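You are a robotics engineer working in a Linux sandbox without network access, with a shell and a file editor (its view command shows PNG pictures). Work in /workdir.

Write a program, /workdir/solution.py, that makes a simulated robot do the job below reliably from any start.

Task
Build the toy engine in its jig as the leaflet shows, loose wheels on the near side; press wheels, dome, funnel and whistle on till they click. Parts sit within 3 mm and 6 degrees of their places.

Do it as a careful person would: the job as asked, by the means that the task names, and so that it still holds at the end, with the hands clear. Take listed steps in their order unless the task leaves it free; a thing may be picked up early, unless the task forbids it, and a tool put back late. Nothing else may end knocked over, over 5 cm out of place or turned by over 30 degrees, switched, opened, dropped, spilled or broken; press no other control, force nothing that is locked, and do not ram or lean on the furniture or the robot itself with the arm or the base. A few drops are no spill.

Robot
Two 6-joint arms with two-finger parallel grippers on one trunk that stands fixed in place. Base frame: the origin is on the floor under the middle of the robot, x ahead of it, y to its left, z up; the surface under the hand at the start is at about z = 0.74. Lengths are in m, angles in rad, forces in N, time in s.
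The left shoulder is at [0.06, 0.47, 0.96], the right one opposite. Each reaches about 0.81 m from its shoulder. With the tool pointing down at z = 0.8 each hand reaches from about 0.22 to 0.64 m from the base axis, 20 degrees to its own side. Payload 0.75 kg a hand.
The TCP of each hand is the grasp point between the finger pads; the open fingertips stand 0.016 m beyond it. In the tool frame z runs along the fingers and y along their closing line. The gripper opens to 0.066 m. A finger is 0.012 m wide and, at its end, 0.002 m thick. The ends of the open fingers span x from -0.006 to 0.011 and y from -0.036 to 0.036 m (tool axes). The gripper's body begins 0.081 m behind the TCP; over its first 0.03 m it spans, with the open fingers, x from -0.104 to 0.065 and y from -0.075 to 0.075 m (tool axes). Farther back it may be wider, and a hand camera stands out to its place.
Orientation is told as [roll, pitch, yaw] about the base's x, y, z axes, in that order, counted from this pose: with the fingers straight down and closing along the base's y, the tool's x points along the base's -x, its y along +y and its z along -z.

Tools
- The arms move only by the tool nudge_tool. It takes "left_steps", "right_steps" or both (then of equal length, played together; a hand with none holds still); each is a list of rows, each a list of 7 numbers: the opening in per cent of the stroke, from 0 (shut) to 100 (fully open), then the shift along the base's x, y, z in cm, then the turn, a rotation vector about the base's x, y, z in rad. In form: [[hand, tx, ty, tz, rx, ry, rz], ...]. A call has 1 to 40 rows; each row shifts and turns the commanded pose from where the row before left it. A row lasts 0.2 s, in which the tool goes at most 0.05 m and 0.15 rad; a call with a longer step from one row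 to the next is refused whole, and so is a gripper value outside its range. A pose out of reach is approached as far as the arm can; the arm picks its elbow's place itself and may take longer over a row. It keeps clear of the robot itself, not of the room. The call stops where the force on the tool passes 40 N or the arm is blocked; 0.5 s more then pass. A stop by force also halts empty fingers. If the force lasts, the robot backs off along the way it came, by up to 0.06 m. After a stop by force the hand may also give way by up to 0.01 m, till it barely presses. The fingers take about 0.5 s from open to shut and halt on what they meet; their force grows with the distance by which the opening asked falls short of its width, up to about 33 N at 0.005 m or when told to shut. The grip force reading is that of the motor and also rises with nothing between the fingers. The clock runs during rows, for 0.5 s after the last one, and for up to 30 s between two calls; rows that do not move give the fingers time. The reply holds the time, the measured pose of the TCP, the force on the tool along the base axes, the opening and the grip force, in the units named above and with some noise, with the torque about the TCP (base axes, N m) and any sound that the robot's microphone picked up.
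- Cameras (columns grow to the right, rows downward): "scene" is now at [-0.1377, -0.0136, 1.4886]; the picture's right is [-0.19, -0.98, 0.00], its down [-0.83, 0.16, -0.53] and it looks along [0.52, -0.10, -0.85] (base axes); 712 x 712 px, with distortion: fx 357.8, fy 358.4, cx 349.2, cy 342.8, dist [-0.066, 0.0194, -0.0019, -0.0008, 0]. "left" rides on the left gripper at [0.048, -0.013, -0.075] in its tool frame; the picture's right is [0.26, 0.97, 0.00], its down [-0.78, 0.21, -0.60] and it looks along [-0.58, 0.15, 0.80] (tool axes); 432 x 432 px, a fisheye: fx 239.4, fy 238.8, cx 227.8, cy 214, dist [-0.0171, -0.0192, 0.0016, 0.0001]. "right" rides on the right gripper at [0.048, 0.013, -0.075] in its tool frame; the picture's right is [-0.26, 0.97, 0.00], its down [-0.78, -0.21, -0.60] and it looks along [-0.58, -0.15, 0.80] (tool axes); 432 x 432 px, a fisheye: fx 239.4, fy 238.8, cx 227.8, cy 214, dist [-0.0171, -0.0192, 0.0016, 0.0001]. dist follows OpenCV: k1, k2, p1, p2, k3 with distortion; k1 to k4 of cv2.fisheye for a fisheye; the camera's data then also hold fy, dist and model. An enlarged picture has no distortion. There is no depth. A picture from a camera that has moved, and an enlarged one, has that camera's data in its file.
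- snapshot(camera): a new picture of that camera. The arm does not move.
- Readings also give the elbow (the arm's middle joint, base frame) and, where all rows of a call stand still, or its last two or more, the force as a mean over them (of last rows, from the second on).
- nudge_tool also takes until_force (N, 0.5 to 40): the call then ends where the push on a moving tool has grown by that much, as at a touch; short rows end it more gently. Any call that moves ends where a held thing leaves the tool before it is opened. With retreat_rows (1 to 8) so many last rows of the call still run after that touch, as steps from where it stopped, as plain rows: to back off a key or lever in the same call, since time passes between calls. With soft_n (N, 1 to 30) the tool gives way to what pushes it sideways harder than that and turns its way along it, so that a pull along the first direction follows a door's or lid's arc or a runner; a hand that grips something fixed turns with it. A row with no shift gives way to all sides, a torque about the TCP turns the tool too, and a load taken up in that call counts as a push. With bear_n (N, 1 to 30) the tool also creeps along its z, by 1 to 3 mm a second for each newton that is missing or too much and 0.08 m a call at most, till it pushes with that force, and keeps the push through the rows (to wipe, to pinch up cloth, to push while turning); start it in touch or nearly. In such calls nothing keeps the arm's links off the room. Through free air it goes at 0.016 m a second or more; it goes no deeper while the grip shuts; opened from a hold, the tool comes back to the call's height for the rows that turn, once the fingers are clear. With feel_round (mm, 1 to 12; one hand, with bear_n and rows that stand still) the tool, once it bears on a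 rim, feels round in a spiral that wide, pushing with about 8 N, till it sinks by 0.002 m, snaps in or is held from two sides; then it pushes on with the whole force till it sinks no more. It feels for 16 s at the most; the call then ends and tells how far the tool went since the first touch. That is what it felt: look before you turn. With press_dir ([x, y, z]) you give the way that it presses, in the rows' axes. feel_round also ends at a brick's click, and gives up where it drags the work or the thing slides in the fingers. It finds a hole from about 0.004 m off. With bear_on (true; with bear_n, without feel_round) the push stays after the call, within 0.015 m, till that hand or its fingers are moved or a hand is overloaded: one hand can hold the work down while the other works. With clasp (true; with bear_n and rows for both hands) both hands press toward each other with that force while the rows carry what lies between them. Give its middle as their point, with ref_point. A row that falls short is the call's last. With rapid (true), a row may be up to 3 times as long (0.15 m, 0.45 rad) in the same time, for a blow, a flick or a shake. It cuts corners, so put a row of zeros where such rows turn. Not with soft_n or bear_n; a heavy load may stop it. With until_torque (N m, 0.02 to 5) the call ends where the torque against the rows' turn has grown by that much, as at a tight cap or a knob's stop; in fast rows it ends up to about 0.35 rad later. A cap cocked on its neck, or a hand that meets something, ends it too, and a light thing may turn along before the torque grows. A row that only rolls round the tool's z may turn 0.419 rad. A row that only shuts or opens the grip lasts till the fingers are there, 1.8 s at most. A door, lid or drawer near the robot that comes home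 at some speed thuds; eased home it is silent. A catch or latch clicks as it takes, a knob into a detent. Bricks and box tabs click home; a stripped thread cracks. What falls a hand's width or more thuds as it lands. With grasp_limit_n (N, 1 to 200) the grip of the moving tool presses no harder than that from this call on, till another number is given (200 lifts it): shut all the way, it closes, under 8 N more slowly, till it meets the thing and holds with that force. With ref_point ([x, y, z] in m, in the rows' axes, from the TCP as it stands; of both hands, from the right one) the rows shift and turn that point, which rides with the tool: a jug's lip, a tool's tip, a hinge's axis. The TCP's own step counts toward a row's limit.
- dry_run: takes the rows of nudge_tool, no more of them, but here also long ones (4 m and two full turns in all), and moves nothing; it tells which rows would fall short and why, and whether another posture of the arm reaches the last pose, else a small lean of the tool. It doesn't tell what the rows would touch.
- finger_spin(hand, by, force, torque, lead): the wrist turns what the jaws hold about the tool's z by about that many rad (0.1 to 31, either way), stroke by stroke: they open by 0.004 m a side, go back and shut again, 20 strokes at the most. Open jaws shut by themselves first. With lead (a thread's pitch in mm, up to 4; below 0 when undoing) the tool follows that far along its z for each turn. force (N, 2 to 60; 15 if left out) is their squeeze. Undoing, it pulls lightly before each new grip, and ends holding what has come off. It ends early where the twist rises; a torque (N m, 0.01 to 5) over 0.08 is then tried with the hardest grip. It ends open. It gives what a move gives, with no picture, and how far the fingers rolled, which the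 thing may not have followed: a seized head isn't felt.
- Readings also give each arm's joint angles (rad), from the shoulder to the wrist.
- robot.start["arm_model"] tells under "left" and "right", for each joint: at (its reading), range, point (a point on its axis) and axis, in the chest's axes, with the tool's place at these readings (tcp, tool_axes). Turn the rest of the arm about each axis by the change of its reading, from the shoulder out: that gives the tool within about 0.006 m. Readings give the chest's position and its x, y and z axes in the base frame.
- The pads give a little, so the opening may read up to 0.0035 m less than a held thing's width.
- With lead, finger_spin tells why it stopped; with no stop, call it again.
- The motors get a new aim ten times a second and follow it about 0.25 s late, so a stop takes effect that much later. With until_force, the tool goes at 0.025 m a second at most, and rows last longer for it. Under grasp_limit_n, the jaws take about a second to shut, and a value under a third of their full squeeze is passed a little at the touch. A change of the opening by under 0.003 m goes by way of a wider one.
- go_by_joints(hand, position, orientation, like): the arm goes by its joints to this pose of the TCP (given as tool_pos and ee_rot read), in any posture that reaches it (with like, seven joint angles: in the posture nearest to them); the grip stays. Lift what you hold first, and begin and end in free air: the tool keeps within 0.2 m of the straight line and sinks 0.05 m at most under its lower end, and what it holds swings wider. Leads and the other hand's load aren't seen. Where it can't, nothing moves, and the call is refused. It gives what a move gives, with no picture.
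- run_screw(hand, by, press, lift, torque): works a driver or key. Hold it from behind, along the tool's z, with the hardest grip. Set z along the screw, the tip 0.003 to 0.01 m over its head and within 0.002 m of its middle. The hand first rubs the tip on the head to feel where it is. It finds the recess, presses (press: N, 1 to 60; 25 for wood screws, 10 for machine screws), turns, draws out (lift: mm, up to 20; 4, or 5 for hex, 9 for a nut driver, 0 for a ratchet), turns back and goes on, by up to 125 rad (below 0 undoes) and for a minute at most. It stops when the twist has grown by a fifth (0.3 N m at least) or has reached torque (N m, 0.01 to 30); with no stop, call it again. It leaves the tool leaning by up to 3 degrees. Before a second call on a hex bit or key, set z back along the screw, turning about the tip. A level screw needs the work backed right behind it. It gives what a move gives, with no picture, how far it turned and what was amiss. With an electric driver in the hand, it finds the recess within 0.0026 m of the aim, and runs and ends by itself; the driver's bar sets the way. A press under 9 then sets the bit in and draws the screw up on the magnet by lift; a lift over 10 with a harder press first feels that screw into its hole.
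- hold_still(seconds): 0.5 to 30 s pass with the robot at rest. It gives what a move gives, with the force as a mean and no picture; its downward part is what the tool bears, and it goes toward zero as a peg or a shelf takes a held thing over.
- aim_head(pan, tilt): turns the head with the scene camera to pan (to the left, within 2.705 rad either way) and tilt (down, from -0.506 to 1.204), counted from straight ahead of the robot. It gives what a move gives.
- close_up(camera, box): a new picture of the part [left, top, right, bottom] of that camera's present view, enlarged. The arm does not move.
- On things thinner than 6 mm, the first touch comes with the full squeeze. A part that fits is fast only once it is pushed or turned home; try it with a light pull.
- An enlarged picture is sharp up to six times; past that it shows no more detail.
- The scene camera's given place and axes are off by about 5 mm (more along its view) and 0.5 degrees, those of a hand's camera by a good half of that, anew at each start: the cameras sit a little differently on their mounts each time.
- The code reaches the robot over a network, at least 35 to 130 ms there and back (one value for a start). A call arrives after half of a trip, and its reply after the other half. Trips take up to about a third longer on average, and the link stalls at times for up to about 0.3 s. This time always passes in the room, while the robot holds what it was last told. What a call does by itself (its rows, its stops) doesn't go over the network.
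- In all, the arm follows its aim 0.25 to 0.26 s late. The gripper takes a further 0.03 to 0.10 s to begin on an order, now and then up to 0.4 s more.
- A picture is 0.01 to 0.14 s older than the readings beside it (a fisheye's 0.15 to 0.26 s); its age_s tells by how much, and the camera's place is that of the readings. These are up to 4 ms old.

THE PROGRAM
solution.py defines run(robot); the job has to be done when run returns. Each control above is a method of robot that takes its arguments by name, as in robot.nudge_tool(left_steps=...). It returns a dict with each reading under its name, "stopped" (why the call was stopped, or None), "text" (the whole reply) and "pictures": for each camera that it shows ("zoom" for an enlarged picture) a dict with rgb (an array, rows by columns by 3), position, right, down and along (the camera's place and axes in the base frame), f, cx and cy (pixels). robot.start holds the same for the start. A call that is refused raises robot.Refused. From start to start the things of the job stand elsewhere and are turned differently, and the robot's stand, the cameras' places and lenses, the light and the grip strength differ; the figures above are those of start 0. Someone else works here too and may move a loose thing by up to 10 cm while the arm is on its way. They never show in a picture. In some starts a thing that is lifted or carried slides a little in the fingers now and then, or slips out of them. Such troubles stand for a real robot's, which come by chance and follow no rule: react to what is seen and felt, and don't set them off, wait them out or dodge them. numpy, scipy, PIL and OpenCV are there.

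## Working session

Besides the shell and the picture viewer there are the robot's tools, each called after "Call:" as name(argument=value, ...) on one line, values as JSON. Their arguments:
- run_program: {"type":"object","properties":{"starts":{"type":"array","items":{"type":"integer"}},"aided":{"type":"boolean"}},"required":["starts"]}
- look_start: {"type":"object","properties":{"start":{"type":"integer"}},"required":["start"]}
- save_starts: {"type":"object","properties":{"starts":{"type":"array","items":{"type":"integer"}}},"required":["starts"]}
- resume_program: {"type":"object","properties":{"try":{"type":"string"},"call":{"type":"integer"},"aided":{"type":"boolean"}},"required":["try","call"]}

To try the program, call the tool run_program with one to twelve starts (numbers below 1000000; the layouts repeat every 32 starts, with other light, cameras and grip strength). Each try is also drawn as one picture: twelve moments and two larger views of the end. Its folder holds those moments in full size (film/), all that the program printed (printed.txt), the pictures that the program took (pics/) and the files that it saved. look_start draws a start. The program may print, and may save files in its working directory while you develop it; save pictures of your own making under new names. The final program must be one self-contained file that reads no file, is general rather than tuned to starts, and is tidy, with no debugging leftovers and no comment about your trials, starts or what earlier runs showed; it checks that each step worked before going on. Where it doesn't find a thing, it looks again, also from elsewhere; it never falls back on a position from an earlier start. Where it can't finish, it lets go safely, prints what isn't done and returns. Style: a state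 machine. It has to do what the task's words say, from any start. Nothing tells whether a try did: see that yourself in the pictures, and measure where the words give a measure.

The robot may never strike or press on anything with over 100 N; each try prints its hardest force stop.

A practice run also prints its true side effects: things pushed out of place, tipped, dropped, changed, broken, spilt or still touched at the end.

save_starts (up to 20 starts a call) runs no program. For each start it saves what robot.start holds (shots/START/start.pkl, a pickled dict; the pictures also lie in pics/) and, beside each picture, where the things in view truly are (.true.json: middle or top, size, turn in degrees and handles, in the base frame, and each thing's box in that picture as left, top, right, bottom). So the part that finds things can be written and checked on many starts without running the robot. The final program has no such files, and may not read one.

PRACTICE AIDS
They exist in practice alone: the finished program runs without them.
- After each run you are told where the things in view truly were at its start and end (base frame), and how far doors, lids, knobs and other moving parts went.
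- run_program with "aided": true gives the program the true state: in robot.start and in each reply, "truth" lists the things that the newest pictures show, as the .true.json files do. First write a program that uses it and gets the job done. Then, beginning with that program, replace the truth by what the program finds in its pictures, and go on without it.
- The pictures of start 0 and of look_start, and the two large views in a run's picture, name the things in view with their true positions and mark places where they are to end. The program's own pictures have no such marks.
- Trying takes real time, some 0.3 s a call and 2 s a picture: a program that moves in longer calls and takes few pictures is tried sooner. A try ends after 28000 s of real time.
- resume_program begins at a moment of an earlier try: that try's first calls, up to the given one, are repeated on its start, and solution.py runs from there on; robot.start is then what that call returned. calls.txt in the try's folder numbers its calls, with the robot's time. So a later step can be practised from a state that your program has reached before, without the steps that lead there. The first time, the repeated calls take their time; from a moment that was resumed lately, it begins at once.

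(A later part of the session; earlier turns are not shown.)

```bash
cd /workdir; cat src/e_arm.py; cat dev/dbg.py
```

```text
# ----------------------------------------------------------------------------- arms

SHOULDERS = {"left": np.array([0.06, 0.47, 0.96]), "right": np.array([0.06, -0.47, 0.96])}
UPPER_ARM, CRANK, FOREARM, HAND_LENGTH = 0.30586, 0.1961, 0.2999, 0.1998
JOINT_RANGE = np.array([(-1.75, 1.75), (-1.7, 1.21), (0.2, 3.0), (-2.2, 2.2), (0.13, 2.17), (-3.0, 3.0)]).T
JOINT_SIGNS = {"left": np.array([-1, 1, 1, -1, 1, -1]), "right": np.ones(6)}
COMPLIANCE = np.array([2.9, 2.9, 2.1, 4.0, 4.0, 4.0]) * 1e-3
REVERSAL_DOUBTS = np.array([3.0, 0.7, 1.5, 5.0, 5.0, 5.0]) * 1e-3
DOWN = np.diag([-1.0, 1.0, -1.0])
CAMERA_MOUNTS = {hand: pose((0.0481, -side * 0.0127, -0.0745), rot(Z * -side * 0.2588) @ rot(Y * -0.6395) @ rot(Z * np.pi / 2))
                 for hand, side in zip(HANDS, (1, -1))}


def about_y(angle):
    c, s = np.cos(angle), np.sin(angle)
    return np.array([[c, 0, s], [0, 1, 0], [-s, 0, c]])


def about_z(angle):
    c, s = np.cos(angle), np.sin(angle)
    return np.array([[c, -s, 0], [s, c, 0], [0, 0, 1]])


def links(hand, q):
    """The tool's pose, and a point on each joint's axis with its direction."""
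    waist = about_z(q[0])
    forearm = waist @ about_y(q[1] + q[2])
    rolled = forearm @ about_z(q[3])
    tool = rolled @ about_y(q[4]) @ about_z(q[5])
    shoulder = SHOULDERS[hand]
    elbow = shoulder + waist @ about_y(q[1] + CRANK)[:, 2] * UPPER_ARM
    wrist = elbow + forearm[:, 2] * FOREARM
    return (pose(wrist + tool[:, 2] * HAND_LENGTH, tool), np.array([shoulder, shoulder, elbow, elbow, wrist, wrist]),
            np.array([Z, waist[:, 1], waist[:, 1], forearm[:, 2], rolled[:, 1], tool[:, 2]]))


def forward(hand, q):
    return links(hand, q)[0]


def inverse(hand, tools):
    """The joint angles for tool poses, with the elbow up and the wrist unflipped; NaN out of reach."""
    x, y, z = np.moveaxis(tools[..., :3, 3] - tools[..., :3, 2] * HAND_LENGTH - SHOULDERS[hand], -1, 0)
    cosine = (x * x + y * y + z * z - UPPER_ARM ** 2 - FOREARM ** 2) / (2 * UPPER_ARM * FOREARM)
    waist, bend = np.arctan2(y, x), np.arccos(np.where(np.abs(cosine) < 1, cosine, np.nan))
    lean = np.arctan2(np.hypot(x, y), z) - np.arctan2(FOREARM * np.sin(bend), UPPER_ARM + FOREARM * cosine)
    c, s, cp, sp = np.cos(waist), np.sin(waist), np.cos(lean + bend), np.sin(lean + bend)
    forearm = np.array([[c * cp, s * cp, -sp], [-s, c, 0 * c], [c * sp, s * sp, cp]])
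    m = np.einsum("ij...,...jk->ik...", forearm, tools[..., :3, :3])
    return np.stack([waist, lean - CRANK, bend + CRANK, np.arctan2(m[1, 2], m[0, 2]),
                     np.arccos(m[2, 2].clip(-1, 1)), np.arctan2(m[2, 1], -m[2, 0])], -1)


def jacobian(hand, q, point=(0, 0, 0)):
    """How a point of the tool shifts and turns with each joint."""
    tool, points, axes = links(hand, q)
    return np.c_[np.cross(axes, apply(tool, point) - points), axes].T


def sag_and_friction(hand, q):
    """How far each joint hangs past its aim, and how far it trails its aim when it turns."""
    tool, points, axes = links(hand, q)
    centres = np.array([(points[1] + points[2]) / 2, (points[2] + points[4]) / 2, points[4] + 0.08 * tool[:3, 2]])
    weights = np.array([[0, 0, 0], [7.8, 5.9, 8.8], [0, 5.9, 8.8], [0, 0, 8.8], [0, 0, 8.8], [0, 0, 0]])
    torques = np.einsum("jm,jmk,jk->j", weights, np.cross(centres - points[:, None], -Z), axes)
    return (torques * COMPLIANCE,
            np.array([2.3, 1.2, 4.5, 2.8, 2.5, 3.5]) * 1e-3 + np.abs(torques) * (0, 1.6e-3, 0, 0, 0, 0))


class Calibration:
    """How the hands and their cameras truly lie, as learnt from pictures of the jig and the fingers.

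    The world is the frame in which the jig stands where the head camera put it. The unknowns are
    the robot's place in it and, for each arm, its foot, its joints' offsets and its camera's mount."""

    DOUBTS = np.r_[0.01, 0.01, 0.001, 0.001, 0.001, 0.01,
                   np.tile(np.r_[[0.001] * 6, 0.014, 0.012, 0.014, 0.04, 0.03, 0.03, 0.002, 0.002, 0.0035, [0.004] * 3], 2)]
    NOISE = np.diag([0.25 * MM] * 3 + [0.0012] * 3) ** 2

    def __init__(self, pivot):
        self.pivot, self.sightings, self.mounts = pivot, [], []
        self.errors, self.covariance = np.zeros(len(self.DOUBTS)), np.diag(self.DOUBTS ** 2)

    @staticmethod
    def columns(hand, group):
        first = 6 + 18 * HANDS.index(hand) + 6 * ("foot", "joints", "mount").index(group)
        return slice(first, first + 6)

    def base(self, hand):
        return motion(self.errors[:6] + self.errors[self.columns(hand, "foot")], self.pivot)

    def mount(self, hand):
        return stepped(CAMERA_MOUNTS[hand], self.errors[self.columns(hand, "mount")])

    def tool(self, hand, q):
        return self.base(hand) @ forward(hand, q + self.errors[self.columns(hand, "joints")])

    def joints(self, hand, tools):
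        return inverse(hand, inv(self.base(hand)) @ tools) - self.errors[self.columns(hand, "joints")]

    def camera(self, hand, q):
        """The camera's pose, and how it shifts and turns with each unknown."""
        tool, points, axes = links(hand, q + self.errors[self.columns(hand, "joints")])
        camera, turn = tool @ self.mount(hand), tool[:3, :3]
        slopes = np.zeros((6, len(self.errors)))
        slopes[:, :6] = np.eye(6)
        slopes[:3, 3:6] = np.cross(np.eye(3), camera[:3, 3] - self.pivot).T
        slopes[:, self.columns(hand, "foot")] = slopes[:, :6]
        slopes[:, self.columns(hand, "joints")] = np.c_[np.cross(axes, camera[:3, 3] - points), axes].T
        slopes[:, self.columns(hand, "mount")] = np.kron(np.eye(2), turn)
        return self.base(hand) @ camera, slopes

    def camera_doubt(self, hand, q):
        slopes = self.camera(hand, q)[1]
        return slopes @ self.covariance @ slopes.T + self.NOISE

    def add_sighting(self, hand, q, camera, covariance):
        self.sightings.append((hand, q, camera, np.linalg.inv(covariance + self.NOISE)))
        self.solve()

    def add_mount(self, hand, mount, covariance):
        self.mounts.append((hand, mount, np.linalg.inv(covariance + self.NOISE * 2)))
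        self.solve()

    def solve(self):
        """Least squares over all that was seen; what disagrees with the rest counts for less."""
        for attempt in range(3):
            rows = []
            for hand, q, seen, trust in self.sightings:
                camera, slopes = self.camera(hand, q)
                rows.append((slopes, difference(seen, camera), trust))
            for hand, seen, trust in self.mounts:
                rows.append((np.eye(len(self.errors))[self.columns(hand, "mount")], difference(seen, self.mount(hand)), trust))
            information = np.diag(self.DOUBTS ** -2.0)
            pull = -information @ self.errors
            for slopes, miss, trust in rows:
                extra = slopes @ self.covariance @ slopes.T
                weight = 1 / (1 + miss @ np.linalg.solve(np.linalg.inv(trust) + extra, miss) / 30)
                information = information + weight * slopes.T @ trust @ slopes
                pull = pull + weight * slopes.T @ trust @ miss
            self.errors = self.errors + np.linalg.solve(information, pull)
        self.covariance = np.linalg.inv(information)


class Trouble(Exception):
    """A step did not work."""


class Link:
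    """The robot, with its latest readings and the sounds heard since they were last asked for."""

    def __init__(self, robot):
        self.robot, self.readings, self.sounds = robot, dict(robot.start), []

    def call(self, control, **arguments):
        try:
            reply = getattr(self.robot, control)(**arguments)
        except self.robot.Refused as refusal:
            raise Trouble(f"{control} was refused: {refusal}") from refusal
        self.readings.update(reply)
        self.sounds += [line for line in reply["text"].splitlines() if line.startswith("heard")]
        return reply

    def clicked(self):
        sounds, self.sounds = self.sounds, []
        return any(word in sound for sound in sounds for word in ("snap", "click"))


def tolerance(x, y, z, turn):
    """Tolerances from millimetres along the axes and an angle about each."""
    return np.array([x * MM, y * MM, z * MM, turn, turn, turn])


class Arm:
    """Moves one hand along true poses in the world, making up for its joints' sag and friction.

    goal is where the joints are being steered to, and aim is what the motors are told for that."""

    def __init__(self, link, hand, calibration):
        self.link, self.hand, self.calibration = link, hand, calibration
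        self.opening, self.sides = FULL_GAP, np.zeros(6)
        self.read()
        self.anchor()

    def read(self):
        """Takes the joints' angles from their own coarse readings and from the finer pose of the tool."""
        readings = self.link.readings
        angles = np.array(readings[self.hand + "_joint angles"])[[0, 1, 3, 4, 5, 6]] * JOINT_SIGNS[self.hand]
        roll, pitch, yaw = readings[self.hand + "_ee_rot"]
        tool = pose(readings[self.hand + "_tool_pos"], about_z(yaw) @ about_y(pitch) @ rot(X * roll) @ DOWN)
        weights = np.repeat([6.0, 0.5], 3)
        rows = np.r_[jacobian(self.hand, angles) * weights[:, None], np.eye(6)]
        miss = np.r_[difference(tool, forward(self.hand, angles)) * weights, np.zeros(6)]
        self.q = angles + np.linalg.lstsq(rows, miss, rcond=None)[0]
        self.gap = readings[self.hand + "_finger_gap"]

    def anchor(self):
        """Infers the motors' aim from where the joints have come to rest in free air."""
        sag, friction = sag_and_friction(self.hand, self.q)
        self.goal, self.aim = self.q, self.q - sag + self.sides * friction

    @property
    def tool(self):
        return self.calibration.tool(self.hand, self.q)

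    def reach(self, tools):
        """The joint angles for tool poses; NaN where they are out of range."""
        q = self.calibration.joints(self.hand, tools)
        return np.where(((q > JOINT_RANGE[0]) & (q < JOINT_RANGE[1])).all(-1, keepdims=True), q, np.nan)

    def follow(self, path, **options):
        """Goes through the joint angles of a path, a row each."""
        if not np.isfinite(path).all():
            raise Trouble(f"a pose is out of the {self.hand} arm's reach")
        rows = []
        for q in path:
            turning = ((q - self.goal) * self.sides > 0) | (np.abs(q - self.goal) > 0.001)
            self.sides, self.goal = np.where(turning, np.sign(q - self.goal), self.sides), np.where(turning, q, self.goal)
            sag, friction = sag_and_friction(self.hand, self.goal)
            before, self.aim = self.aim, self.goal - sag + self.sides * friction
            step = difference(forward(self.hand, self.aim), forward(self.hand, before))
            count = int(max(norm(step[:3]) / 0.048, norm(step[3:]) / 0.145)) + 1
            rows += [[100 * float(np.clip(self.opening / FULL_GAP, 0, 1))] + (step * (100, 100, 100, 1, 1, 1) / count).tolist()] * count
        for first_row in range(0, len(rows), 40):
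            reply = self.link.call("nudge_tool", **{self.hand + "_steps": rows[first_row:first_row + 40]}, **options)
            self.read()
            if reply["stopped"]:
                self.sides = np.zeros(6)
                self.anchor()
                raise Trouble(f"the {self.hand} arm was stopped: {reply['stopped']}")

    def swing(self, goal):
        """Moves through free air, straight through the joints' angles, easing in and out."""
        self.anchor()
        path = np.linspace(self.q, goal, 17)
        poses = [forward(self.hand, q) for q in path]
        steps = np.array([difference(b, a) for a, b in zip(poses, poses[1:])])
        rows = np.r_[0, np.cumsum(np.linalg.norm(steps / np.repeat([0.032, 0.11], 3), axis=1))]
        marks = np.r_[0.4, np.arange(1.2, rows[-1] - 1.0, 1.0), rows[-1] - np.array([1.0, 0.4, 0.1, 0])]
        marks = np.unique(marks.clip(min(0.1, rows[-1]), rows[-1]))
        self.follow(np.stack([np.interp(marks, rows, column) for column in path.T], 1))

    def glide(self, target, stride=0.015):
        """Takes the tool straight to a pose through free air, easing in at the end."""
        self.anchor()
        step = difference(target, self.tool)
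        count = int(np.ceil(max(norm(step[:3]) / stride, norm(step[3:]) / 0.08, 1e-6)))
        shares = np.arange(1, count + 1) / count if count < 3 else np.r_[np.arange(1, count), count - 0.3, count] / count
        self.follow(self.calibration.joints(self.hand, np.array([stepped(self.tool, step * share) for share in shares])), soft_n=30)

    def shift(self, vector, stride=0.015):
        self.glide(shifted(self.tool, vector), stride)

    def miss(self, target, point):
        """How far a point of the tool has to shift, and the tool to turn, to get to the target."""
        return difference(target @ pose(point), self.tool @ pose(point))

    def steer(self, miss, point, tolerances, onward=np.zeros(3)):
        """Takes away a miss while going onward. A joint that has to turn back for the miss is used the least."""
        slopes = jacobian(self.hand, self.q, point)
        stride, scaled, doubts = np.linalg.solve(slopes, np.r_[onward, 0, 0, 0]), slopes / tolerances[:, None], np.full(6, 0.008)
        for _ in range(2):
            step = stride + np.linalg.solve(scaled.T @ scaled + np.diag(doubts ** -2.0), scaled.T @ (miss / tolerances))
            doubts = np.where((step * self.sides < 0) & (np.abs(stride) < 0.002), REVERSAL_DOUBTS, 0.008)
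        self.follow(np.linspace(self.goal, self.goal + step, 2 + int(norm(onward) / 0.005))[1:], soft_n=30)

    def lag(self, point):
        """How far a point of the tool is from where it is being steered to."""
        return self.miss(self.calibration.tool(self.hand, self.goal), point)[:3]

    def settle(self, target, tolerances, point=np.zeros(3), tries=6):
        """Corrects the tool's pose till each part of its miss is within the tolerances."""
        for _ in range(tries):
            miss = self.miss(target, point)
            excess = np.abs(miss / tolerances).max()
            held_up = norm(self.lag(point)) > 8 * MM
            if excess < 1 or held_up and norm(miss[:3]) < 3 * MM:
                return
            if held_up:
                raise Trouble(f"something holds the {self.hand} hand up")
            self.steer(miss, point, tolerances * 0.5 / max(1, excess / 2))

    def advance(self, target, point, way, end, stride, patience, gain=0.7):
        """Goes along a way till the target is no farther than end. Tells whether nothing held the tool up.

        It steers back to the line by a share of its miss; while something slows the tool, just its goal is kept on the line.
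        It gives up once the tool has fallen behind by patience, which presses with about a newton a millimetre."""
        behind, miss, lag = 0.0, self.miss(target, point), self.lag(point)
        while (left := miss[:3] @ way) > end + 0.4 * MM:
            onward, aside = min(stride, max(left - end, 1 * MM)), miss if behind < 1 * MM else np.r_[miss[:3] - lag, 0, 0, 0]
            self.steer((aside - np.r_[way * (aside[:3] @ way), 0, 0, 0]) * gain, point, tolerance(0.3, 0.3, 0.3, 0.004), way * onward)
            miss, lag = self.miss(target, point), self.lag(point)
            lost = onward - (left - miss[:3] @ way)
            behind = behind + lost if lost > 0.3 * onward else 0.0
            if behind > (patience if lag @ way > 0.7 * patience else 3 * patience) or norm(np.cross(lag, way)) > 7 * MM:
                return False
        return True

    def loaded(self, q, force, point):
        """Where to steer the joints so that, in a posture, a point of the tool presses with a force on what it rests against."""
        return q + COMPLIANCE * (jacobian(self.hand, q, point)[:3].T @ force)

    def bear(self, force, point):
        self.follow(np.linspace(self.goal, self.loaded(self.q, force, point), 4)[1:], soft_n=30)

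    def wipe(self, tools, force, point):
        """Goes through some poses while a point of the tool presses with a force."""
        self.follow([self.loaded(q, force, point) for q in self.calibration.joints(self.hand, np.array(tools))], soft_n=30)

    def rub(self, point, stroke):
        """Slides a point of the tool to and fro while it bears on a rim. Tells whether it has sunk in."""
        level = apply(self.tool, point)[2]
        self.bear(-Z * 3.5, point)
        for side in [1] * 3 + [-1] * 6 + [1] * 7:
            self.steer(np.zeros(6), point, tolerance(1, 1, 1, 0.01), stroke * side)
            if apply(self.tool, point)[2] < level - 1.3 * MM:
                self.relax()
                return True
        return False

    def relax(self):
        self.bear(np.zeros(3), np.zeros(3))

    def set_gap(self, opening, grip=200):
        self.opening = opening
        self.follow([self.goal] * 4, grasp_limit_n=grip)



import pickle,time,sys,traceback,os,io
from PIL import Image
np.set_printoptions(precision=2,suppress=True,linewidth=200)
_out=open('o.txt','w'); _n=[0]; _J=[None]; _calls=[0]; _t0=time.time()
def P(*a): print('%4.0f'%(_J[0].link.readings.get('clock',0) if _J[0] else 0),*a,file=_out,flush=True)
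def mm(v): return np.round(np.asarray(v)*1e3,1)
_vi=View.__init__
def _view(self,p): _vi(self,p); self.rgb=np.asarray(p['rgb']); self.picture=p; _n[0]+=1; self.number=_n[0]
View.__init__=_view
_mi=Match.__init__; _last=[None]; _all=[]
def _match(self,views,bodies,hiders,pivot,spread,plain=False):
    _mi(self,views,bodies,hiders,pivot,spread,plain); v=views[0]; _last[0]=self; _all.append(self.score)
    if v.fingers or bodies[0].colour!='white' and len(views)==1 and spread.shape[1] in (3,5) and abs(spread[2]).max()>0:
        o=Outline(v,bodies,hiders,self.motion); v.drawn=getattr(v,'drawn',[])+[(v.project(apply(self.motion,o.points)),o.rim,self.score)]
        s=648/v.rgb.shape[1]; im=cv2.resize(v.rgb,None,fx=s,fy=s,interpolation=cv2.INTER_CUBIC)
        for k,(uv,rim,sc) in enumerate(v.drawn[-4:]):
            col=[(0,255,0),(255,0,255),(0,255,255),(255,255,0)][k%4]
            for u,w in uv: cv2.circle(im,(int(((u+.5)*s-.5)*16),int(((w+.5)*s-.5)*16)),11,col,-1,cv2.LINE_AA,4)
            cv2.putText(im,'%.2f'%sc,(5,60+20*k),0,.6,col,2)
        Image.fromarray(im).save('v%03d.jpg'%v.number,quality=85)
Match.__init__=_match
def wrapm(cls,name,after):
    f=getattr(cls,name)
    def g(self,*a,**k):
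        pre=after.__defaults__[0](self,*a,**k) if after.__defaults__ else None
        r=f(self,*a,**k); after(self,r,a,k,*([pre] if after.__defaults__ else [])); return r
    setattr(cls,name,g)
def sc(): m=_last[0]; return 'v%d %.2f/%d'%(m.views[0].number,m.score,m.count)
wrapm(Eyes,'sight_engine',lambda s,r,a,k: P('  engine',sc(),'none' if r is None else mm(apply(r,s.world.jig[:3,3]+Z*.07)-s.world.jig[:3,3]-Z*.07)))
wrapm(Eyes,'locate',lambda s,r,a,k,pre=lambda s,v,t,*a,**k:t.pose: P('  locate',a[1].kind.name,sc(),bool(r),mm(difference(a[1].pose,pre))))
wrapm(Eyes,'sight_held',lambda s,r,a,k,pre=lambda s,v,l,*a,**k:(l.taken,len(_all)): P('  held v%d'%a[0].number,' '.join('%.2f'%m for m in _all[pre[1]:]),'n',_last[0].count,'%.2f'%r,'SLID' if a[1].taken is not pre[0] else '',mm(difference(inv(a[1].hold),inv(pre[0]))),'gap',mm(a[1].arm.gap)))
wrapm(Eyes,'sight_axle',lambda s,r,a,k: P('  axle',sc(),bool(r),'tip',mm(apply(inv(s.world.jig)@a[1].pose,Z*.066)),'tilt %.1f'%np.degrees(np.arcsin(a[1].pose[2,2]))))
wrapm(Eyes,'sight_through_wheel',lambda s,r,a,k: P('  bore',sc(),'hole %.2f'%_all[-2],bool(r[0]),bool(r[1]),'tip in wheel',mm(apply(inv(a[0].place)@a[1].pose,Z*.066)),'in jig',mm(apply(inv(s.world.jig)@a[1].pose,Z*.066))))
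wrapm(Eyes,'search',lambda s,r,a,k: P('  search v%d'%a[0].number,[(t.kind.name,mm(t.middle).round()) for t in r]))
wrapm(Eyes,'survey',lambda s,r,a,k: (P('  survey missing',[x.name for x in s.world.missing()],'fallen',[(t.kind.name,mm(t.middle).round()) for t in s.world.loose_things() if not t.upright]),
   os.path.exists('world.pkl') or pickle.dump((s.world.jig,s.world.leaflet,[(t.kind.name,t.pose) for t in s.world.things]),open('world.pkl','wb'))))
wrapm(Arm,'advance',lambda s,r,a,k,pre=lambda *a,**k:_calls[0]: _calls[0]>pre and P('  adv',r,'n',_calls[0]-pre,'end',mm(a[3]),'miss',mm(s.miss(a[0],a[1])),'lag',mm(s.tool[:3,3]-s.calibration.tool(s.hand,s.goal)[:3,3])))
wrapm(Arm,'settle',lambda s,r,a,k,pre=lambda *a,**k:_calls[0]: P('  settle n',_calls[0]-pre,mm(s.miss(a[0],a[2]))))
wrapm(Arm,'bear',lambda s,r,a,k,pre=lambda s,f,p:apply(s.tool,p): norm(a[0])>0 and P('  bear',a[0],'moved',mm(apply(s.tool,a[1])-pre),'F',s.link.readings[s.hand+'_force']))
wrapm(Arm,'set_gap',lambda s,r,a,k: P('  gap',mm(a[0]),'->',mm(s.gap)))
_lc=Link.call
def _call(self,control,**a):
    try: r=_lc(self,control,**a)
    finally: _calls[0]+=1
    if KEEP:
        rec=dict(r,pictures={c:dict(p,rgb=cv2.imencode('.png',np.asarray(p['rgb']))[1]) for c,p in (r.get('pictures') or {}).items()}); rec.pop('arm_model',0)
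        with open('replies.pkl','ab') as f: pickle.dump((_calls[0],control,rec),f)
    extra=[l for l in r['text'].splitlines() if not l.startswith(('clock','left_','right_','chest','head','left joints allow','right joints allow'))]
    if control not in ('snapshot','close_up') and extra: P('  #%d'%_calls[0],control,' | '.join(extra)[:260])
    return r
Link.call=_call
_shared={}
def _refs():
    d={('kind',k.name):k for k in {s.kind for s in STEPS}}; d.update({('step',i):s for i,s in enumerate(STEPS)}); return d
class _Pk(pickle.Pickler):
    def persistent_id(s,o):
        if o is s.robot: return 'robot'
        if isinstance(o,Kind): return ('kind',o.name)
        if isinstance(o,Step): return ('step',STEPS.index(o))
        if isinstance(o,type) and globals().get(o.__name__) is o and o.__module__==Job.__module__: return ('class',o.__name__)
def save(job,state):
    keep={k:job.link.readings.pop(k) for k in ('pictures','truth','arm_model') if k in job.link.readings}
    with open('s%04d.pkl'%_calls[0],'wb') as f: p=_Pk(f); p.robot=job.link.robot; p.dump((job,state,_calls[0],_n[0]))
    job.link.readings.update(keep)
def restore(robot,path):
    u=type('U',(pickle.Unpickler,),dict(persistent_load=lambda s,k: robot if k=='robot' else globals()[k[1]] if k[0]=='class' else _refs()[tuple(k)]))(open(path,'rb'))
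    job,state,_calls[0],_n[0]=u.load(); job.link.readings.update(robot.start); _J[0]=job; return job,state
def lean(c): return round(np.degrees(np.arccos(-c.tool[2,2])))
def true(job,name='',near=None):
    t=job.link.readings.get('truth',[]); t=t.get('things',[]) if isinstance(t,dict) else t
    return [(x['name'][-8:],x['centre'],x.get('tilt'),x.get('yaw')) for x in t if name in x['name'] and (near is None or norm(np.array(x['centre'])-near)<.05)]
_base=[0]; STOP=[lambda job,name:False]; HALT=[False]
class Halt(Exception): pass
def _state(name):
    f=getattr(Job,name)
    def g(self):
        _J[0]=self
        if name in ('choose','fit','press','recover','pick'): save(self,name)
        if STOP[0](self,name) or HALT[0] and name=='recover' and sum(self.setbacks.values())>=_base[0]+HALT[0]: raise Halt()
        P(name.upper(),'call',_calls[0],'real %.0f'%(time.time()-_t0)) if name!='choose' else 0
        t=time.time()
        try: r=f(self)
        except Trouble as e: P('TROUBLE',e); raise
        if name=='choose' and r==self.drag:
            p=self.plan; P(f'PLAN s{_calls[0]} [{self.world.next_step}] {p.thing.kind.name} at {mm(p.thing.middle[:2]).round()} {p.pick.arm.hand} lean {lean(p.pick)} cost {p.cost:.1f} DRAG {mm(p.stroke[:2]).round()}','%.0fs'%(time.time()-t))
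        if name=='choose' and r in (self.pick,self.verify):
            p=self.plan; P(f'PLAN s{_calls[0]} [{self.world.next_step}] {p.thing.kind.name} at {mm(p.thing.middle[:2]).round()} {p.pick.arm.hand} lean {lean(p.pick)}>{lean(p.put)} w {mm(p.pick.grasp.width)} cost {p.pick.cost:.1f}+{p.put.cost:.1f}','FIT' if p.step else f'RAKE {p.raked.kind.name} {mm(p.stroke[:2]).round()}' if p.raked else f'to {mm(p.put.place[:2,3]).round()}','%.0fs'%(time.time()-t))
        return r
    setattr(Job,name,g)
for _s in [k for k,v in vars(Job).items() if callable(v) and v.__code__.co_argcount==1 and k not in('unpressed','unfinished')]: _state(_s)
RESUME=[None]
def run(robot):
    try:
        if RESUME[0]: job,state=restore(robot,RESUME[0]); state=getattr(job,state); _base[0]=sum(job.setbacks.values())
        else: job=Job(robot); state=job.start
        job.run(state)
    except Halt: P('HALT')
    except Exception: P(traceback.format_exc()); print('CRASH')
    P('END calls',_calls[0],'views',_n[0],'real %.0f'%(time.time()-_t0),'cpu %.0f'%time.process_time())
TRACE=[False]
def _tr(s,r,a,k):
    if TRACE[0] and k:
        J=inv(_J[0].world.jig); t=s.tool; g=s.calibration.tool(s.hand,s.goal); am=s.calibration.tool(s.hand,s.aim+sag_and_friction(s.hand,s.goal)[0])
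        print('      f%d'%_calls[0],'pads',mm(apply(J@t,PADS)),'lag',mm(apply(t,PADS)-apply(g,PADS)),'dq',mm(s.q-s.goal).round(),'sides',s.sides.astype(int),'F',s.link.readings[s.hand+'_force'],'gap',mm(s.gap),file=_out,flush=True)
wrapm(Arm,'follow',_tr)
wrapm(Hands,'poke',lambda s,r,a,k: P('  poke',a[0].step,None if r is None else (s.out.hand,round(np.degrees(np.arccos(-s.out.tool[2,2]))),mm(r))))
wrapm(Hands,'examine',lambda s,r,a,k: P('  examine',a[0].step or a[0].kind.name,bool(r)))
wrapm(Hands,'squeeze',lambda s,r,a,k: P('  squeeze',r))
wrapm(Hands,'drag',lambda s,r,a,k,pre=lambda s,p:(p.thing.middle,true(_J[0],p.thing.kind.name.split()[-1],p.thing.middle)): P('  DRAGGED',r,a[0].thing.kind.name,'touch',mm(a[0].pick.place[:3,3]-pre[0]).round(),'stroke',mm(a[0].stroke[:2]).round(),'hand',mm(a[0].thing.middle-pre[0]).round(),pre[1],[x for x in true(_J[0],a[0].thing.kind.name.split()[-1]) if norm(np.array(x[1])-pre[0]-a[0].stroke/2)<.03+norm(a[0].stroke)/2]))
```

```bash
cd /workdir; ls -d runs/*_start8 runs/*_start40; for d in runs/04*_start8 runs/05[0-6]_start8 runs/056_start40; do echo == $d; grep -E "PLAN|TROUBLE" $d/o.txt | head -7 | cut -c1-200; tail -1 $d/printed.txt; done; grep -E "PLAN|TROUBLE|DRAGGED" runs/060_start8/o.txt | cut -c1-170 | sed -n '20,200p' | grep -v "RAKE buffer beam \[ *2[01]. *-*103"
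```

```text
runs/006_start8
runs/050_start8
runs/051_start8
runs/052_start8
runs/053_start8
runs/054_start8
runs/056_start40
runs/058_start40
runs/058_start8
runs/059_start40
runs/059_start8
runs/060_start40
runs/060_start8
== runs/04*_start8
== runs/050_start8
 212 PLAN s98 [the axle at +52 mm] axle at [255. 260.] left lean 45>45 w 8.0 cost 1.0+1.2 FIT 24s
 277 PLAN s144 [the axle at +0 mm] axle at [407. 188.] left lean 45>45 w 8.0 cost 1.0+1.2 FIT 1s
 336 PLAN s196 [the axle at -52 mm] axle at [546. 353.] left lean 54>39 w 8.0 cost 1.4+1.1 FIT 1s
 495 PLAN s361 [the wheel at +0 mm] wheel at [366. 280.] left lean 36>54 w 44.0 cost 0.6+2.0 FIT 0s
 554 TROUBLE the wheel at +0 mm does not show in its place
 564 PLAN s425 [the wheel at +0 mm] wheel at [585. 262.] left lean 36>54 w 44.0 cost 0.7+2.0 FIT 1s
 633 PLAN s487 [the wheel at +52 mm] wheel at [379. -53.] right lean 36>55 w 44.0 cost 1.2+2.6 FIT 1s
Setback: the axle is not where it was.
== runs/051_start8
== runs/052_start8
== runs/053_start8
 207 PLAN s97 [the axle at +52 mm] footplate at [316. -93.] right lean 24>46 w 58.0 cost 0.4+9.6 RAKE 102s
 364 TROUBLE there is no way to fit the axle at +52 mm
 524 TROUBLE there is no way to fit the axle at +52 mm
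 675 TROUBLE there is no way to fit the axle at +52 mm
 824 TROUBLE there is no way to fit the axle at +52 mm
 974 TROUBLE there is no way to fit the axle at +52 mm
1124 TROUBLE there is no way to fit the axle at +52 mm
Setback: there is no way to fit the axle at +52 mm.
== runs/054_start8
 306 TROUBLE the left arm was stopped: stopped in row 8 (left hand): the held thing left the tool; the commanded pose is now the measured one
 315 PLAN s142 [the axle at +52 mm] axle at [255. 260.] left lean 45>45 w 8.0 cost 1.0+1.2 FIT 2s
 390 TROUBLE something holds the left hand up
 418 PLAN s237 [the axle at +52 mm] axle at [313. 395.] left lean 45>45 w 8.0 cost 1.0+1.2 FIT 2s
 430 PLAN s241 [the axle at +52 mm] axle at [384. 363.] left lean 45>45 w 8.0 cost 1.0+1.2 FIT 2s
 487 PLAN s295 [the axle at +0 mm] axle at [407. 188.] left lean 45>45 w 8.0 cost 1.0+1.2 FIT 1s
 580 PLAN s388 [the axle at -52 mm] axle at [546. 353.] left lean 54>39 w 8.0 cost 1.4+1.2 FIT 1s
Setback: something holds the right hand up.
== runs/056_start40
 339 PLAN s163 [the axle at +52 mm] axle at [253. 265.] left lean 45>45 w 8.0 cost 1.0+1.2 FIT 159s
 423 PLAN s214 [the axle at +0 mm] axle at [405. 194.] left lean 45>45 w 8.0 cost 1.0+1.2 FIT 2s
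 562 TROUBLE there is no way to fit the axle at -52 mm
 657 TROUBLE there is no way to fit the axle at -52 mm
 752 TROUBLE there is no way to fit the axle at -52 mm
 847 TROUBLE there is no way to fit the axle at -52 mm
 940 TROUBLE there is no way to fit the axle at -52 mm
Not done: the axle at +52 mm, the axle at +0 mm, the axle at -52 mm, the wheel at +0 mm, the wheel at +52 mm, the wheel at -52 mm, the keeper at +52 mm, the keeper at +0 mm, the keeper at -52 mm, the buffer beam at +110 mm, the buffer beam at -110 mm, the footplate at +0 mm, the boiler at +0 mm, the smokebox at -78 mm, the cab at +78 mm, the roof at +78 mm, the dome at -26 mm, the funnel at -78 mm, the whistle at +78 mm
 925 PLAN s311 [the axle at +52 mm] buffer beam at [ 465. -120.] right lean 32 cost 5.1 DRAG [54. 11.] 10s
 948 TROUBLE something holds the right hand up
 957 PLAN s331 [the axle at +52 mm] buffer beam at [ 465. -117.] right lean 24 cost 5.2 DRAG [ 15. -78.] 11s
 982 TROUBLE something holds the right hand up
 991 PLAN s352 [the axle at +52 mm] buffer beam at [ 468. -116.] right lean 40 cost 4.6 DRAG [ 21. -51.] 10s
1023   DRAGGED True buffer beam touch [0. 0. 8.] stroke [ 21. -51.] hand [ 16. -50.  -2.] [('fer beam', [0.462, -0.112, 0.75], 0, 169.0)] [('fer beam', [0.461, -0.116, 0.
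1040 PLAN s382 [the axle at +52 mm] boiler at [ 556. -259.] right lean 0>0 w 50.0 cost 0.0+0.0 to [ 614. -504.] 26s
1096 PLAN s412 [the axle at +52 mm] buffer beam at [ 465. -120.] right lean 48 cost 2.7 DRAG [ 30. -46.] 22s
1132   DRAGGED True buffer beam touch [ 0. -0. 10.] stroke [ 30. -46.] hand [ 30. -46.  -1.] [('fer beam', [0.461, -0.116, 0.75], 0, 172.0)] [('fer beam', [0.462, -0.116,
1150 PLAN s441 [the axle at +52 mm] buffer beam at [ 467. -118.] right lean 40 cost 4.1 DRAG [55. -0.] 62s
1196 TROUBLE something holds the right hand up
1204 PLAN s462 [the axle at +52 mm] footplate at [317. -91.] right lean 30>60 w 58.0 cost 0.5+8.2 RAKE buffer beam [ 15. -78.] 43s
1245 PLAN s467 [the axle at +52 mm] buffer beam at [ 459. -120.] right lean 48 cost 6.0 DRAG [ 28. -12.] 35s
1291   DRAGGED True buffer beam touch [ 6. -0.  8.] stroke [ 28. -12.] hand [ 28. -10.   0.] [('fer beam', [0.458, -0.116, 0.75], 0, 178.0)] [('fer beam', [0.467, -0.117,
1307 PLAN s496 [the axle at +52 mm] buffer beam at [ 470. -121.] right lean 32 cost 3.3 DRAG [ 54. -11.] 10s
1339   DRAGGED True buffer beam touch [0. 0. 8.] stroke [ 54. -11.] hand [ 54. -11.   0.] [('fer beam', [0.467, -0.117, 0.748], 90, -3.0)] [('fer beam', [0.511, -0.114, 0
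1358 PLAN s525 [the axle at +52 mm] axle at [255. 260.] left lean 45>45 w 8.0 cost 1.0+1.2 FIT 1s
1411 PLAN s572 [the axle at +0 mm] axle at [407. 188.] left lean 45>45 w 8.0 cost 1.0+1.2 FIT 2s
1531 PLAN s697 [the axle at -52 mm] axle at [546. 353.] left lean 54>39 w 8.0 cost 1.4+1.2 FIT 1s
1596 PLAN s755 [the wheel at +0 mm] wheel at [366. 280.] left lean 36>54 w 44.0 cost 0.6+2.1 FIT 0s
1653 PLAN s811 [the wheel at +52 mm] wheel at [585. 262.] left lean 36>55 w 44.0 cost 0.7+2.7 FIT 0s
1715 TROUBLE the wheel at +52 mm does not show in its place
1794 PLAN s918 [the axle at +52 mm] axle at [487.  -3.] left lean 45>45 w 8.0 cost 1.0+1.2 FIT 1s
1863 PLAN s981 [the wheel at +52 mm] wheel at [383.  -3.] right lean 36>55 w 44.0 cost 1.1+2.6 FIT 0s
1930 TROUBLE the wheel at +52 mm does not show in its place
2098 PLAN s1117 [the axle at +52 mm] axle at [ 484. -107.] right lean 45>45 w 8.0 cost 1.0+1.2 FIT 2s
2162 PLAN s1169 [the axle at -52 mm] axle at [506.   5.] right lean 45>45 w 8.0 cost 1.1+1.2 FIT 1s
2220 PLAN s1222 [the wheel at +52 mm] wheel at [382.  -4.] right lean 36>55 w 44.0 cost 1.4+2.5 FIT 1s
2272 TROUBLE the wheel at +52 mm does not show in its place
2366 PLAN s1320 [the axle at +52 mm] axle at [501.  -3.] left lean 45>45 w 8.0 cost 1.0+1.2 FIT 1s
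2431 PLAN s1377 [the wheel at +52 mm] wheel at [384.  -1.] right lean 36>55 w 44.0 cost 1.1+2.5 FIT 1s
2474 TROUBLE the wheel has slid too far in the fingers
2495 TROUBLE the wheel does not lie as it was set down
2529 PLAN s1442 [the wheel at +52 mm] wheel at [ 595. -330.] right lean 36>55 w 44.0 cost 0.7+2.8 FIT 0s
2587 PLAN s1497 [the wheel at -52 mm] wheel at [571.   0.] right lean 36>54 w 44.0 cost 2.0+3.8 FIT 0s
2810 PLAN s1685 [the keeper at +52 mm] keeper at [238. 176.] left lean 24>24 w 14.8 cost 0.4+2.3 FIT 2s
2910 PLAN s1754 [the keeper at +0 mm] keeper at [352.  90.] right lean 24>24 w 39.6 cost 0.4+1.0 FIT 1s
2997 PLAN s1821 [the keeper at -52 mm] keeper at [527. 154.] left lean 0>0 w 39.6 cost 0.0+0.0 to [274.  96.] 1s
3043 PLAN s1852 [the keeper at -52 mm] keeper at [274.  98.] right lean 12>12 w 39.6 cost 0.2+1.0 FIT 0s
3117 PLAN s1909 [the buffer beam at +110 mm] buffer beam at [582.  84.] left lean 24>24 w 58.0 cost 0.3+0.7 FIT 0s
3202 TROUBLE there is no way to fit the buffer beam at -110 mm
3229 TROUBLE there is no way to fit the buffer beam at -110 mmgrep: runs/04*_start8/o.txt: No such file or directory
tail: cannot open 'runs/04*_start8/printed.txt' for reading: No such file or directory
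```

```bash
cd /workdir; cat src/c_parts.py; sed -n 290,328p src/g_plan.py
```

```text
# ----------------------------------------------------------------------------- the engine's parts

TABLE = 0.74
SLOTS = (52, 0, -52)
AXLE_HEIGHT = 33


def jig_shape():
    """The jig with the chassis in it. The engine runs along y, with the tall peg at the plus end."""
    outline = [(-119, 22), (119, 22), (119, 38), (102, 38), (102, 58)]
    for y in SLOTS:
        outline += [(y + 8, 58), (y + 8, 39), (y + 5.5, 39), (y + 5.5, 28),
                    (y - 5.5, 28), (y - 5.5, 39), (y - 8, 39), (y - 8, 58)]
    shape = Shape().prism(outline + [(-102, 58), (-102, 38), (-119, 38)], (-20, 20), solid=False)
    shape.slab((-20, 20), (-119, 119), (0, 22)).box((-20, 20), (-119, 119), (22, 28))
    for lower, upper in (((-119, -57.5), (-102, -60)), ((-46.5, -5.5), (-44, -8)),
                         ((5.5, 46.5), (8, 44)), ((57.5, 119), (60, 102))):
        shape.box((-20, 20), lower, (27, 38)).box((-20, 20), upper, (37, 58))
    for y, top in ((78, 154), (26, 97.6), (-26, 122.2), (-78, 122.2)):
        shape.lathe([(5, 57), (5, top - 2.2), (3.5, top)], (0, y))
    for end in (1, -1):
        shape.lathe([(3.9, 37), (3.9, 51), (2.6, 53)], (0, end * 110.5))
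        shape.slab((-30.1, 30.1), sorted((end * 120, end * 150)), (0, 31)).mark(circle(2.9, 31.3, (0, end * 135.3)), Z)
        for side in (1, -1):
            shape.slab(sorted((side * 21, side * 30.1)), sorted((end * 95, end * 119)), (0, 31))
    return shape


def drum_shape(length, holes):
    """A lying cylinder, flat at the top and the bottom."""
    angles = np.linspace(-1, 1, 9) * np.arcsin(22 / 25)
    side = 25 * np.c_[np.cos(angles), np.sin(angles)]
    return Shape().prism(np.r_[side, -side] + (0, 22), (-length / 2, length / 2)).holes(5.5, holes, 0, 44)


def cab_shape():
    shape = Shape().slab((-26, 26), (-26, 26), (0, 66), corner=2).holes(5.5, [(0, 0)], 0, 66)
    window = circle(11.2, 26, (0, 46.5))[:, [2, 0, 1]]
    for quarter in range(4):
        turn = rot(Z * quarter * np.pi / 2)
        shape.mark(window @ turn.T, turn @ X)
    return shape


def wheel_shape():
    return Shape().lathe([(20, 0), (22, 2), (22, 10), (20, 12)])


WHEEL_FACE = Shape().holes(9.5, [(0, 0)], 0, 12).holes(5.2, [(0, 0)], 0, 12)


class Grip:
    """Where the pads can close on a part, in mm: on a point that the fingertips pass by depth.

    A band of two heights in place of the point's z lets the fingertips go down to the band's far end."""

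    def __init__(self, point, closing, width, depth, cost=0.0):
        self.across, self.band = np.array(point[:2]) * MM, np.atleast_1d(point[2]) * MM
        self.closing, self.width, self.depth, self.cost = closing, width * MM, depth * MM, cost

    def point(self, lean):
        below = self.depth * abs(np.cos(lean)) + 5.5 * MM * abs(np.sin(lean))
        if len(self.band) == 1 or abs(np.cos(lean)) < 0.3:
            return np.r_[self.across, self.band.mean()]
        return np.r_[self.across, self.band[0] + below if np.cos(lean) > 0 else self.band[1] - below]


class Kind:
    """A kind of part, as it stands upright on the origin.

    turns: in how many turns about z it looks the same (0 for round parts); flips: whether also upside down.
    sides: the directions that can point down once it has fallen over; props: more of them if it leans on something."""

    def __init__(self, name, pieces, turns, flips, grips, sides, props=()):
        self.name, self.pieces, self.round, self.flips, self.grips = name, pieces, turns == 0, flips, grips
        self.colour = pieces[0][1]
        self.corners = np.concatenate([corners for shape, _ in pieces for corners in shape.corners])
        self.height = self.corners[:, 2].max()
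        self.middle = Z * self.height / 2
        self.turns = turns or 24
        self.symmetries = np.array([pose(rotation=rot(Z * 2 * np.pi * k / self.turns)) for k in range(self.turns)])
        if flips:
            self.symmetries = np.r_[self.symmetries, self.symmetries @ pose(Z * self.height, rot(X * np.pi))]
        self.lies = [self.resting(pose(rotation=rot(turn_between(unit(side + 1e-6 * X), -Z)))) for side in (-Z, *sides, *props)]
        self.rests = self.lies[:1 + len(sides)]

    def resting(self, place):
        """The same turn, with the middle above the origin and the lowest point on it."""
        return shifted(place, -np.r_[apply(place, self.middle)[:2], apply(place, self.corners)[:, 2].min()])

    def bodies(self, place):
        return [Body(shape, place, colour) for shape, colour in self.pieces]


AXLE = Kind("axle", [(wheel_shape(), "red"),
                     (Shape().lathe([(5, 11), (5, 54), (4, 54.01), (4, 65), (3, 66)], pieces=[(0, 1), (2, 4)]), "wood")],
            0, False, [Grip((0, 0, 65), Y, 8, 4), Grip((0, 0, 40), Y, 10, 5)], [X + 0.32 * Z], [X - 0.3 * Z, X - Z, X - 2.5 * Z])
WHEEL = Kind("wheel", [(wheel_shape().holes(9.5, [(0, 0)], 0, 12).holes(5, [(0, 0)], 0, 12), "red")],
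             0, False, [Grip((0, 0, (2.5, 9.5)), Y, 44, 4)], [X], [X - 0.6 * Z, X - 2.5 * Z])
KEEPER = Kind("keeper", [(Shape().slab((-7.4, 7.4), (-19.8, 19.8), (0, 18.8), corner=0.6, bevel=0.6), "walnut")], 2, True,
              [Grip((0, 0, (11, 19)), Y, 39.6, 2), Grip((0, 0, 10), Y, 39.6, 3), Grip((0, 0, 10), X, 14.8, 3)]
              + [Grip((0, y, (11, 19)), X, 14.8, 2, abs(y) / 40) for y in (0, 12, -12)], [X, Y])
BEAM = Kind("buffer beam", [(Shape().slab((-8, 8), (-29, 29), (0, 19.6), corner=1.5).holes(4.4, [(0, 0)], 0, 19.6), "yellow")], 2, True,
            [Grip((0, 0, 10), Y, 58, 3)] + [Grip((0, y, 10), X, 16, 2, abs(y) / 25) for y in (0, 26, -26)], [X, Y])
PLATE = Kind("footplate", [(Shape().slab((-120, 120), (-29, 29), (0, 10), corner=3)
                            .holes(5.5, [(x, 0) for x in (-78, -26, 26, 78)], 0, 10), "walnut")], 2, True,
             [Grip((x, 0, (2, 8)), Y, 58, 3, (x / 40) ** 2) for x in (0, 20, -20, 40, -40, 65, -65, 95, -95)], [Y])
BOILER = Kind("boiler", [(drum_shape(102, [(-26, 0), (26, 0)]), "green")], 2, True,
              [Grip((x, 0, 22), Y, 50, 8, (x / 45) ** 2) for x in (0, 20, -20, 38, -38)], [X, Y])
SMOKEBOX = Kind("smokebox", [(drum_shape(52, [(0, 0)]), "black")], 2, True, [Grip((0, 0, 22), Y, 50, 8), Grip((0, 0, 26), X, 52, 3)], [X, Y])
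CAB = Kind("cab", [(cab_shape(), "blue")], 4, False, [Grip((0, 0, z), Y, 52, 3) for z in (33, 52)], [X, Z])
ROOF = Kind("roof", [(Shape().lathe([(29, 0), (29, 6), (12, 10)]).holes(5.5, [(0, 0)], 0, 10), "white")],
            0, False, [Grip((0, 0, (1.6, 7)), Y, 58, 3)], [X, Z])
WHISTLE = Kind("whistle", [(Shape().lathe([(9.8, 0), (9.8, 13), (5, 15), (5, 19), (7.5, 21), (7.5, 22), (3, 27)],
                                          pieces=[(0, 2), (3, 6)]), "red")],
               0, False, [Grip((0, 0, (2.5, 12)), Y, 19.6, 4)], [X])
DOME = Kind("dome", [(Shape().lathe([(14, 0), (14, 12), (13.2, 15.5), (11.6, 18.7), (9.2, 21.4), (5, 23.4), (1, 24)]), "yellow")],
            0, False, [Grip((0, 0, (2.5, 13)), Y, 28, 4)], [X, Z])
FUNNEL = Kind("funnel", [(Shape().lathe([(11.5, 0), (11.2, 11), (10, 24), (16.8, 38), (16.8, 42)], pieces=[(0, 2), (2, 4)]), "black")],
              0, False, [Grip((0, 0, 39), Y, 33.6, 5), Grip((0, 0, (3, 14)), Y, 23, 4)], [X - 0.14 * Z, Z])
CAPS = (DOME, FUNNEL, WHISTLE)


class Step:
    """One part's place in the jig's frame, in mm, with its turn in quarters.

    catches: how far from that place it meets a peg or a rim on its way in. It keeps aside
    by so much on that way, and it is let go short of its place."""

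    def __init__(self, kind, position, turn, catches, aside=0 * X, short=0):
        self.kind, self.place, self.aside = kind, pose(np.array(position) * MM, rot(turn * np.pi / 2)), aside * MM
        self.catches, self.short, self.entry = np.array(catches) * MM, short * MM, -X if kind is WHEEL else Z
        self.y = self.place[1, 3]

    def __str__(self):
        return f"the {self.kind.name} at {self.y / MM:+.0f} mm"


STEPS = ([Step(AXLE, (32, y, AXLE_HEIGHT), -Y, [47, 11], aside=2.5 * X) for y in SLOTS]
         + [Step(WHEEL, (-22, y, AXLE_HEIGHT), -Y, [12]) for y in sorted(SLOTS, key=abs)]
         + [Step(KEEPER, (0, y, 39), Z, [19], short=9.5) for y in SLOTS]
         + [Step(BEAM, (0, y, 38), Z, [20, 15], aside=0.8 * np.sign(y) * Y) for y in (110.5, -110.5)]
         + [Step(PLATE, (0, 0, 58), Z, [96, 64.2, 39.6]), Step(BOILER, (0, 0, 68), Z, [54.2, 29.6]),
            Step(SMOKEBOX, (0, -78, 68), Z, [54.2, 44]), Step(CAB, (0, 78, 68), Z, [86, 44]), Step(ROOF, (0, 78, 134), Z, [20]),
            Step(DOME, (0, -26, 112), Z, [10.2]), Step(FUNNEL, (0, -78, 112), Z, [10.2]), Step(WHISTLE, (0, 78, 144), Z, [10])])


def last_step(kind):
    return [step for step in STEPS if step.kind is kind][-1]


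JIG = jig_shape()
LEAFLET = Shape().loft([np.array([(lean, -210, z), (back, -210, z), (back, 210, z), (lean, 210, z)])
                        for lean, back, z in ((0, 170, 0), (160, 170, 255))])
APRON = Shape().box((-160, 60), (-110, 110), (0, 30))
STAND = Shape().box((-400, 185), (-700, 700), (740, 840))


# ----------------------------------------------------------------------------- the hand's shape

FULL_GAP = 0.066
PAD_MIDDLE, FINGERTIP = 3.4 * MM, 15.5 * MM
PADS = np.array([PAD_MIDDLE, 0, FINGERTIP])


def finger_shape(side):
    """One finger, with the end of its pad at y = 0. The pads lean together toward the tips."""
    levels = [(-74, -22, 18, 8, 31), (-50, -27, 29, 6.5, 30), (-30, -18.7, 17.4, 4.84, 22.2), (15.5, -1.6, 8.5, 0, 1.45)]
    rings = [np.array([(x0, side * y0, z), (x1, side * y0, z), (x1, side * y1, z), (x0, side * y1, z)])[::side]
             for z, x0, x1, y0, y1 in levels]
    shape = Shape().loft(rings[2:])
    shape.keep_edges(shape.ends[:, :, 2].max(1) > 0)
    return shape.solid(rings[1:3]).solid(rings[:2])


def palm_shape():
    """The rail, the two camera housings and the wrist."""
    shape = Shape().box((-24, 22), (-75, 75), (-103, -73)).box((20, 66), (-25, 25), (-94, -72))
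    shape.solid([(x, y, z) for y in (-23, 23) for x, z in ((-20, -100), (-63, -112), (-103, -95), (-113, -118), (-74, -138), (-20, -138))])
    return shape.box((-24, 24), (-34, 34), (-230, -100))


FINGERS = {side: finger_shape(side) for side in (1, -1)}
PALM = palm_shape()


def finger_bodies(tool, gap):
    return [Body(shape, tool @ pose(Y * side * gap / 2), "black", margin=0.9 * MM) for side, shape in FINGERS.items()]


        """The best plan that puts the part in place with the grasp that picks it."""
        picks, best = self.picks(thing.kind, thing.pose, puts.pairs), None
        for k in np.argsort(picks.bounds + puts.bounds):
            if picks.bounds[k] + puts.bounds[k] >= (best.cost if best else np.inf):
                break
            if np.isfinite(picks.best(k).cost):
                best = cheapest([best, Plan(picks.best(k).cost + puts.best(k).cost, thing, picks.best(k), puts.best(k), step)])
        return best

    def room(self, kind, place):
        """How far a part at a pose keeps from things."""
        return self.obstacles.clearance(part_cluster(kind), place, 0.02)

    def strokes(self, thing):
        """Straight pushes that bring a part to where it can be picked, even if it strays a little, with their costs; the best first."""
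        room, lengths = self.room(thing.kind, thing.pose), np.arange(0.03, 0.28, 0.025)
        ways = [self.world.jig[:3, :3] @ about_z(heading) @ X for heading in np.arange(32) * np.pi / 16]
        fetches, free = np.full((len(ways), len(lengths)), 12.0), np.zeros((len(ways), len(lengths)), bool)
        for i, way in enumerate(ways):
            for k, moved in enumerate(shifted(thing.pose, way * length) for length in lengths):
                if self.room(thing.kind, moved) < min(4 * MM, room - 1.5 * MM):
                    break
                free[i, k], fetches[i, k] = True, min(self.picks(thing.kind, moved).least(), 9)
        strokes = []
        for i, k in np.argwhere(fetches < 8):
            strays = [j % len(ways) for j in range(i - 3, i + 4) if free[j % len(ways), 0] and (abs(j - i) < 2 or room < 6 * MM)]
            shorter = fetches[i, k - 1] if k else 8
            if shorter > 1.5:
                strokes.append((0.35 * (fetches[i, k] + fetches[strays, k].max()) + 0.3 * shorter + 10 * lengths[k], ways[i] * lengths[k]))
        return sorted(strokes, key=lambda stroke: stroke[0])

    def touches(self, thing):
        """The best few ways to press the shut fingertips on a part's top: in its middle, or else toward its rim."""
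        corners, grid = apply(thing.pose, thing.kind.corners), np.array(list(itertools.product((0, 1, -1), repeat=2)))
        top = corners[corners[:, 2] > corners[:, 2].max() - 0.5 * MM]
        spans = [axis * np.ptp(top @ axis) for axis in sorted(thing.pose[:3, :3].T, key=lambda axis: abs(axis[2]))[:2]]
        places = np.array([pose(top.mean(0) + 0.3 * offset) for offset in grid @ spans])
        options = Options(self, list(itertools.product(self.arms, fingertip_grasps())), places, Z * LIFT, False)
        options.charge(1.5 * np.abs(grid).sum(1))
```

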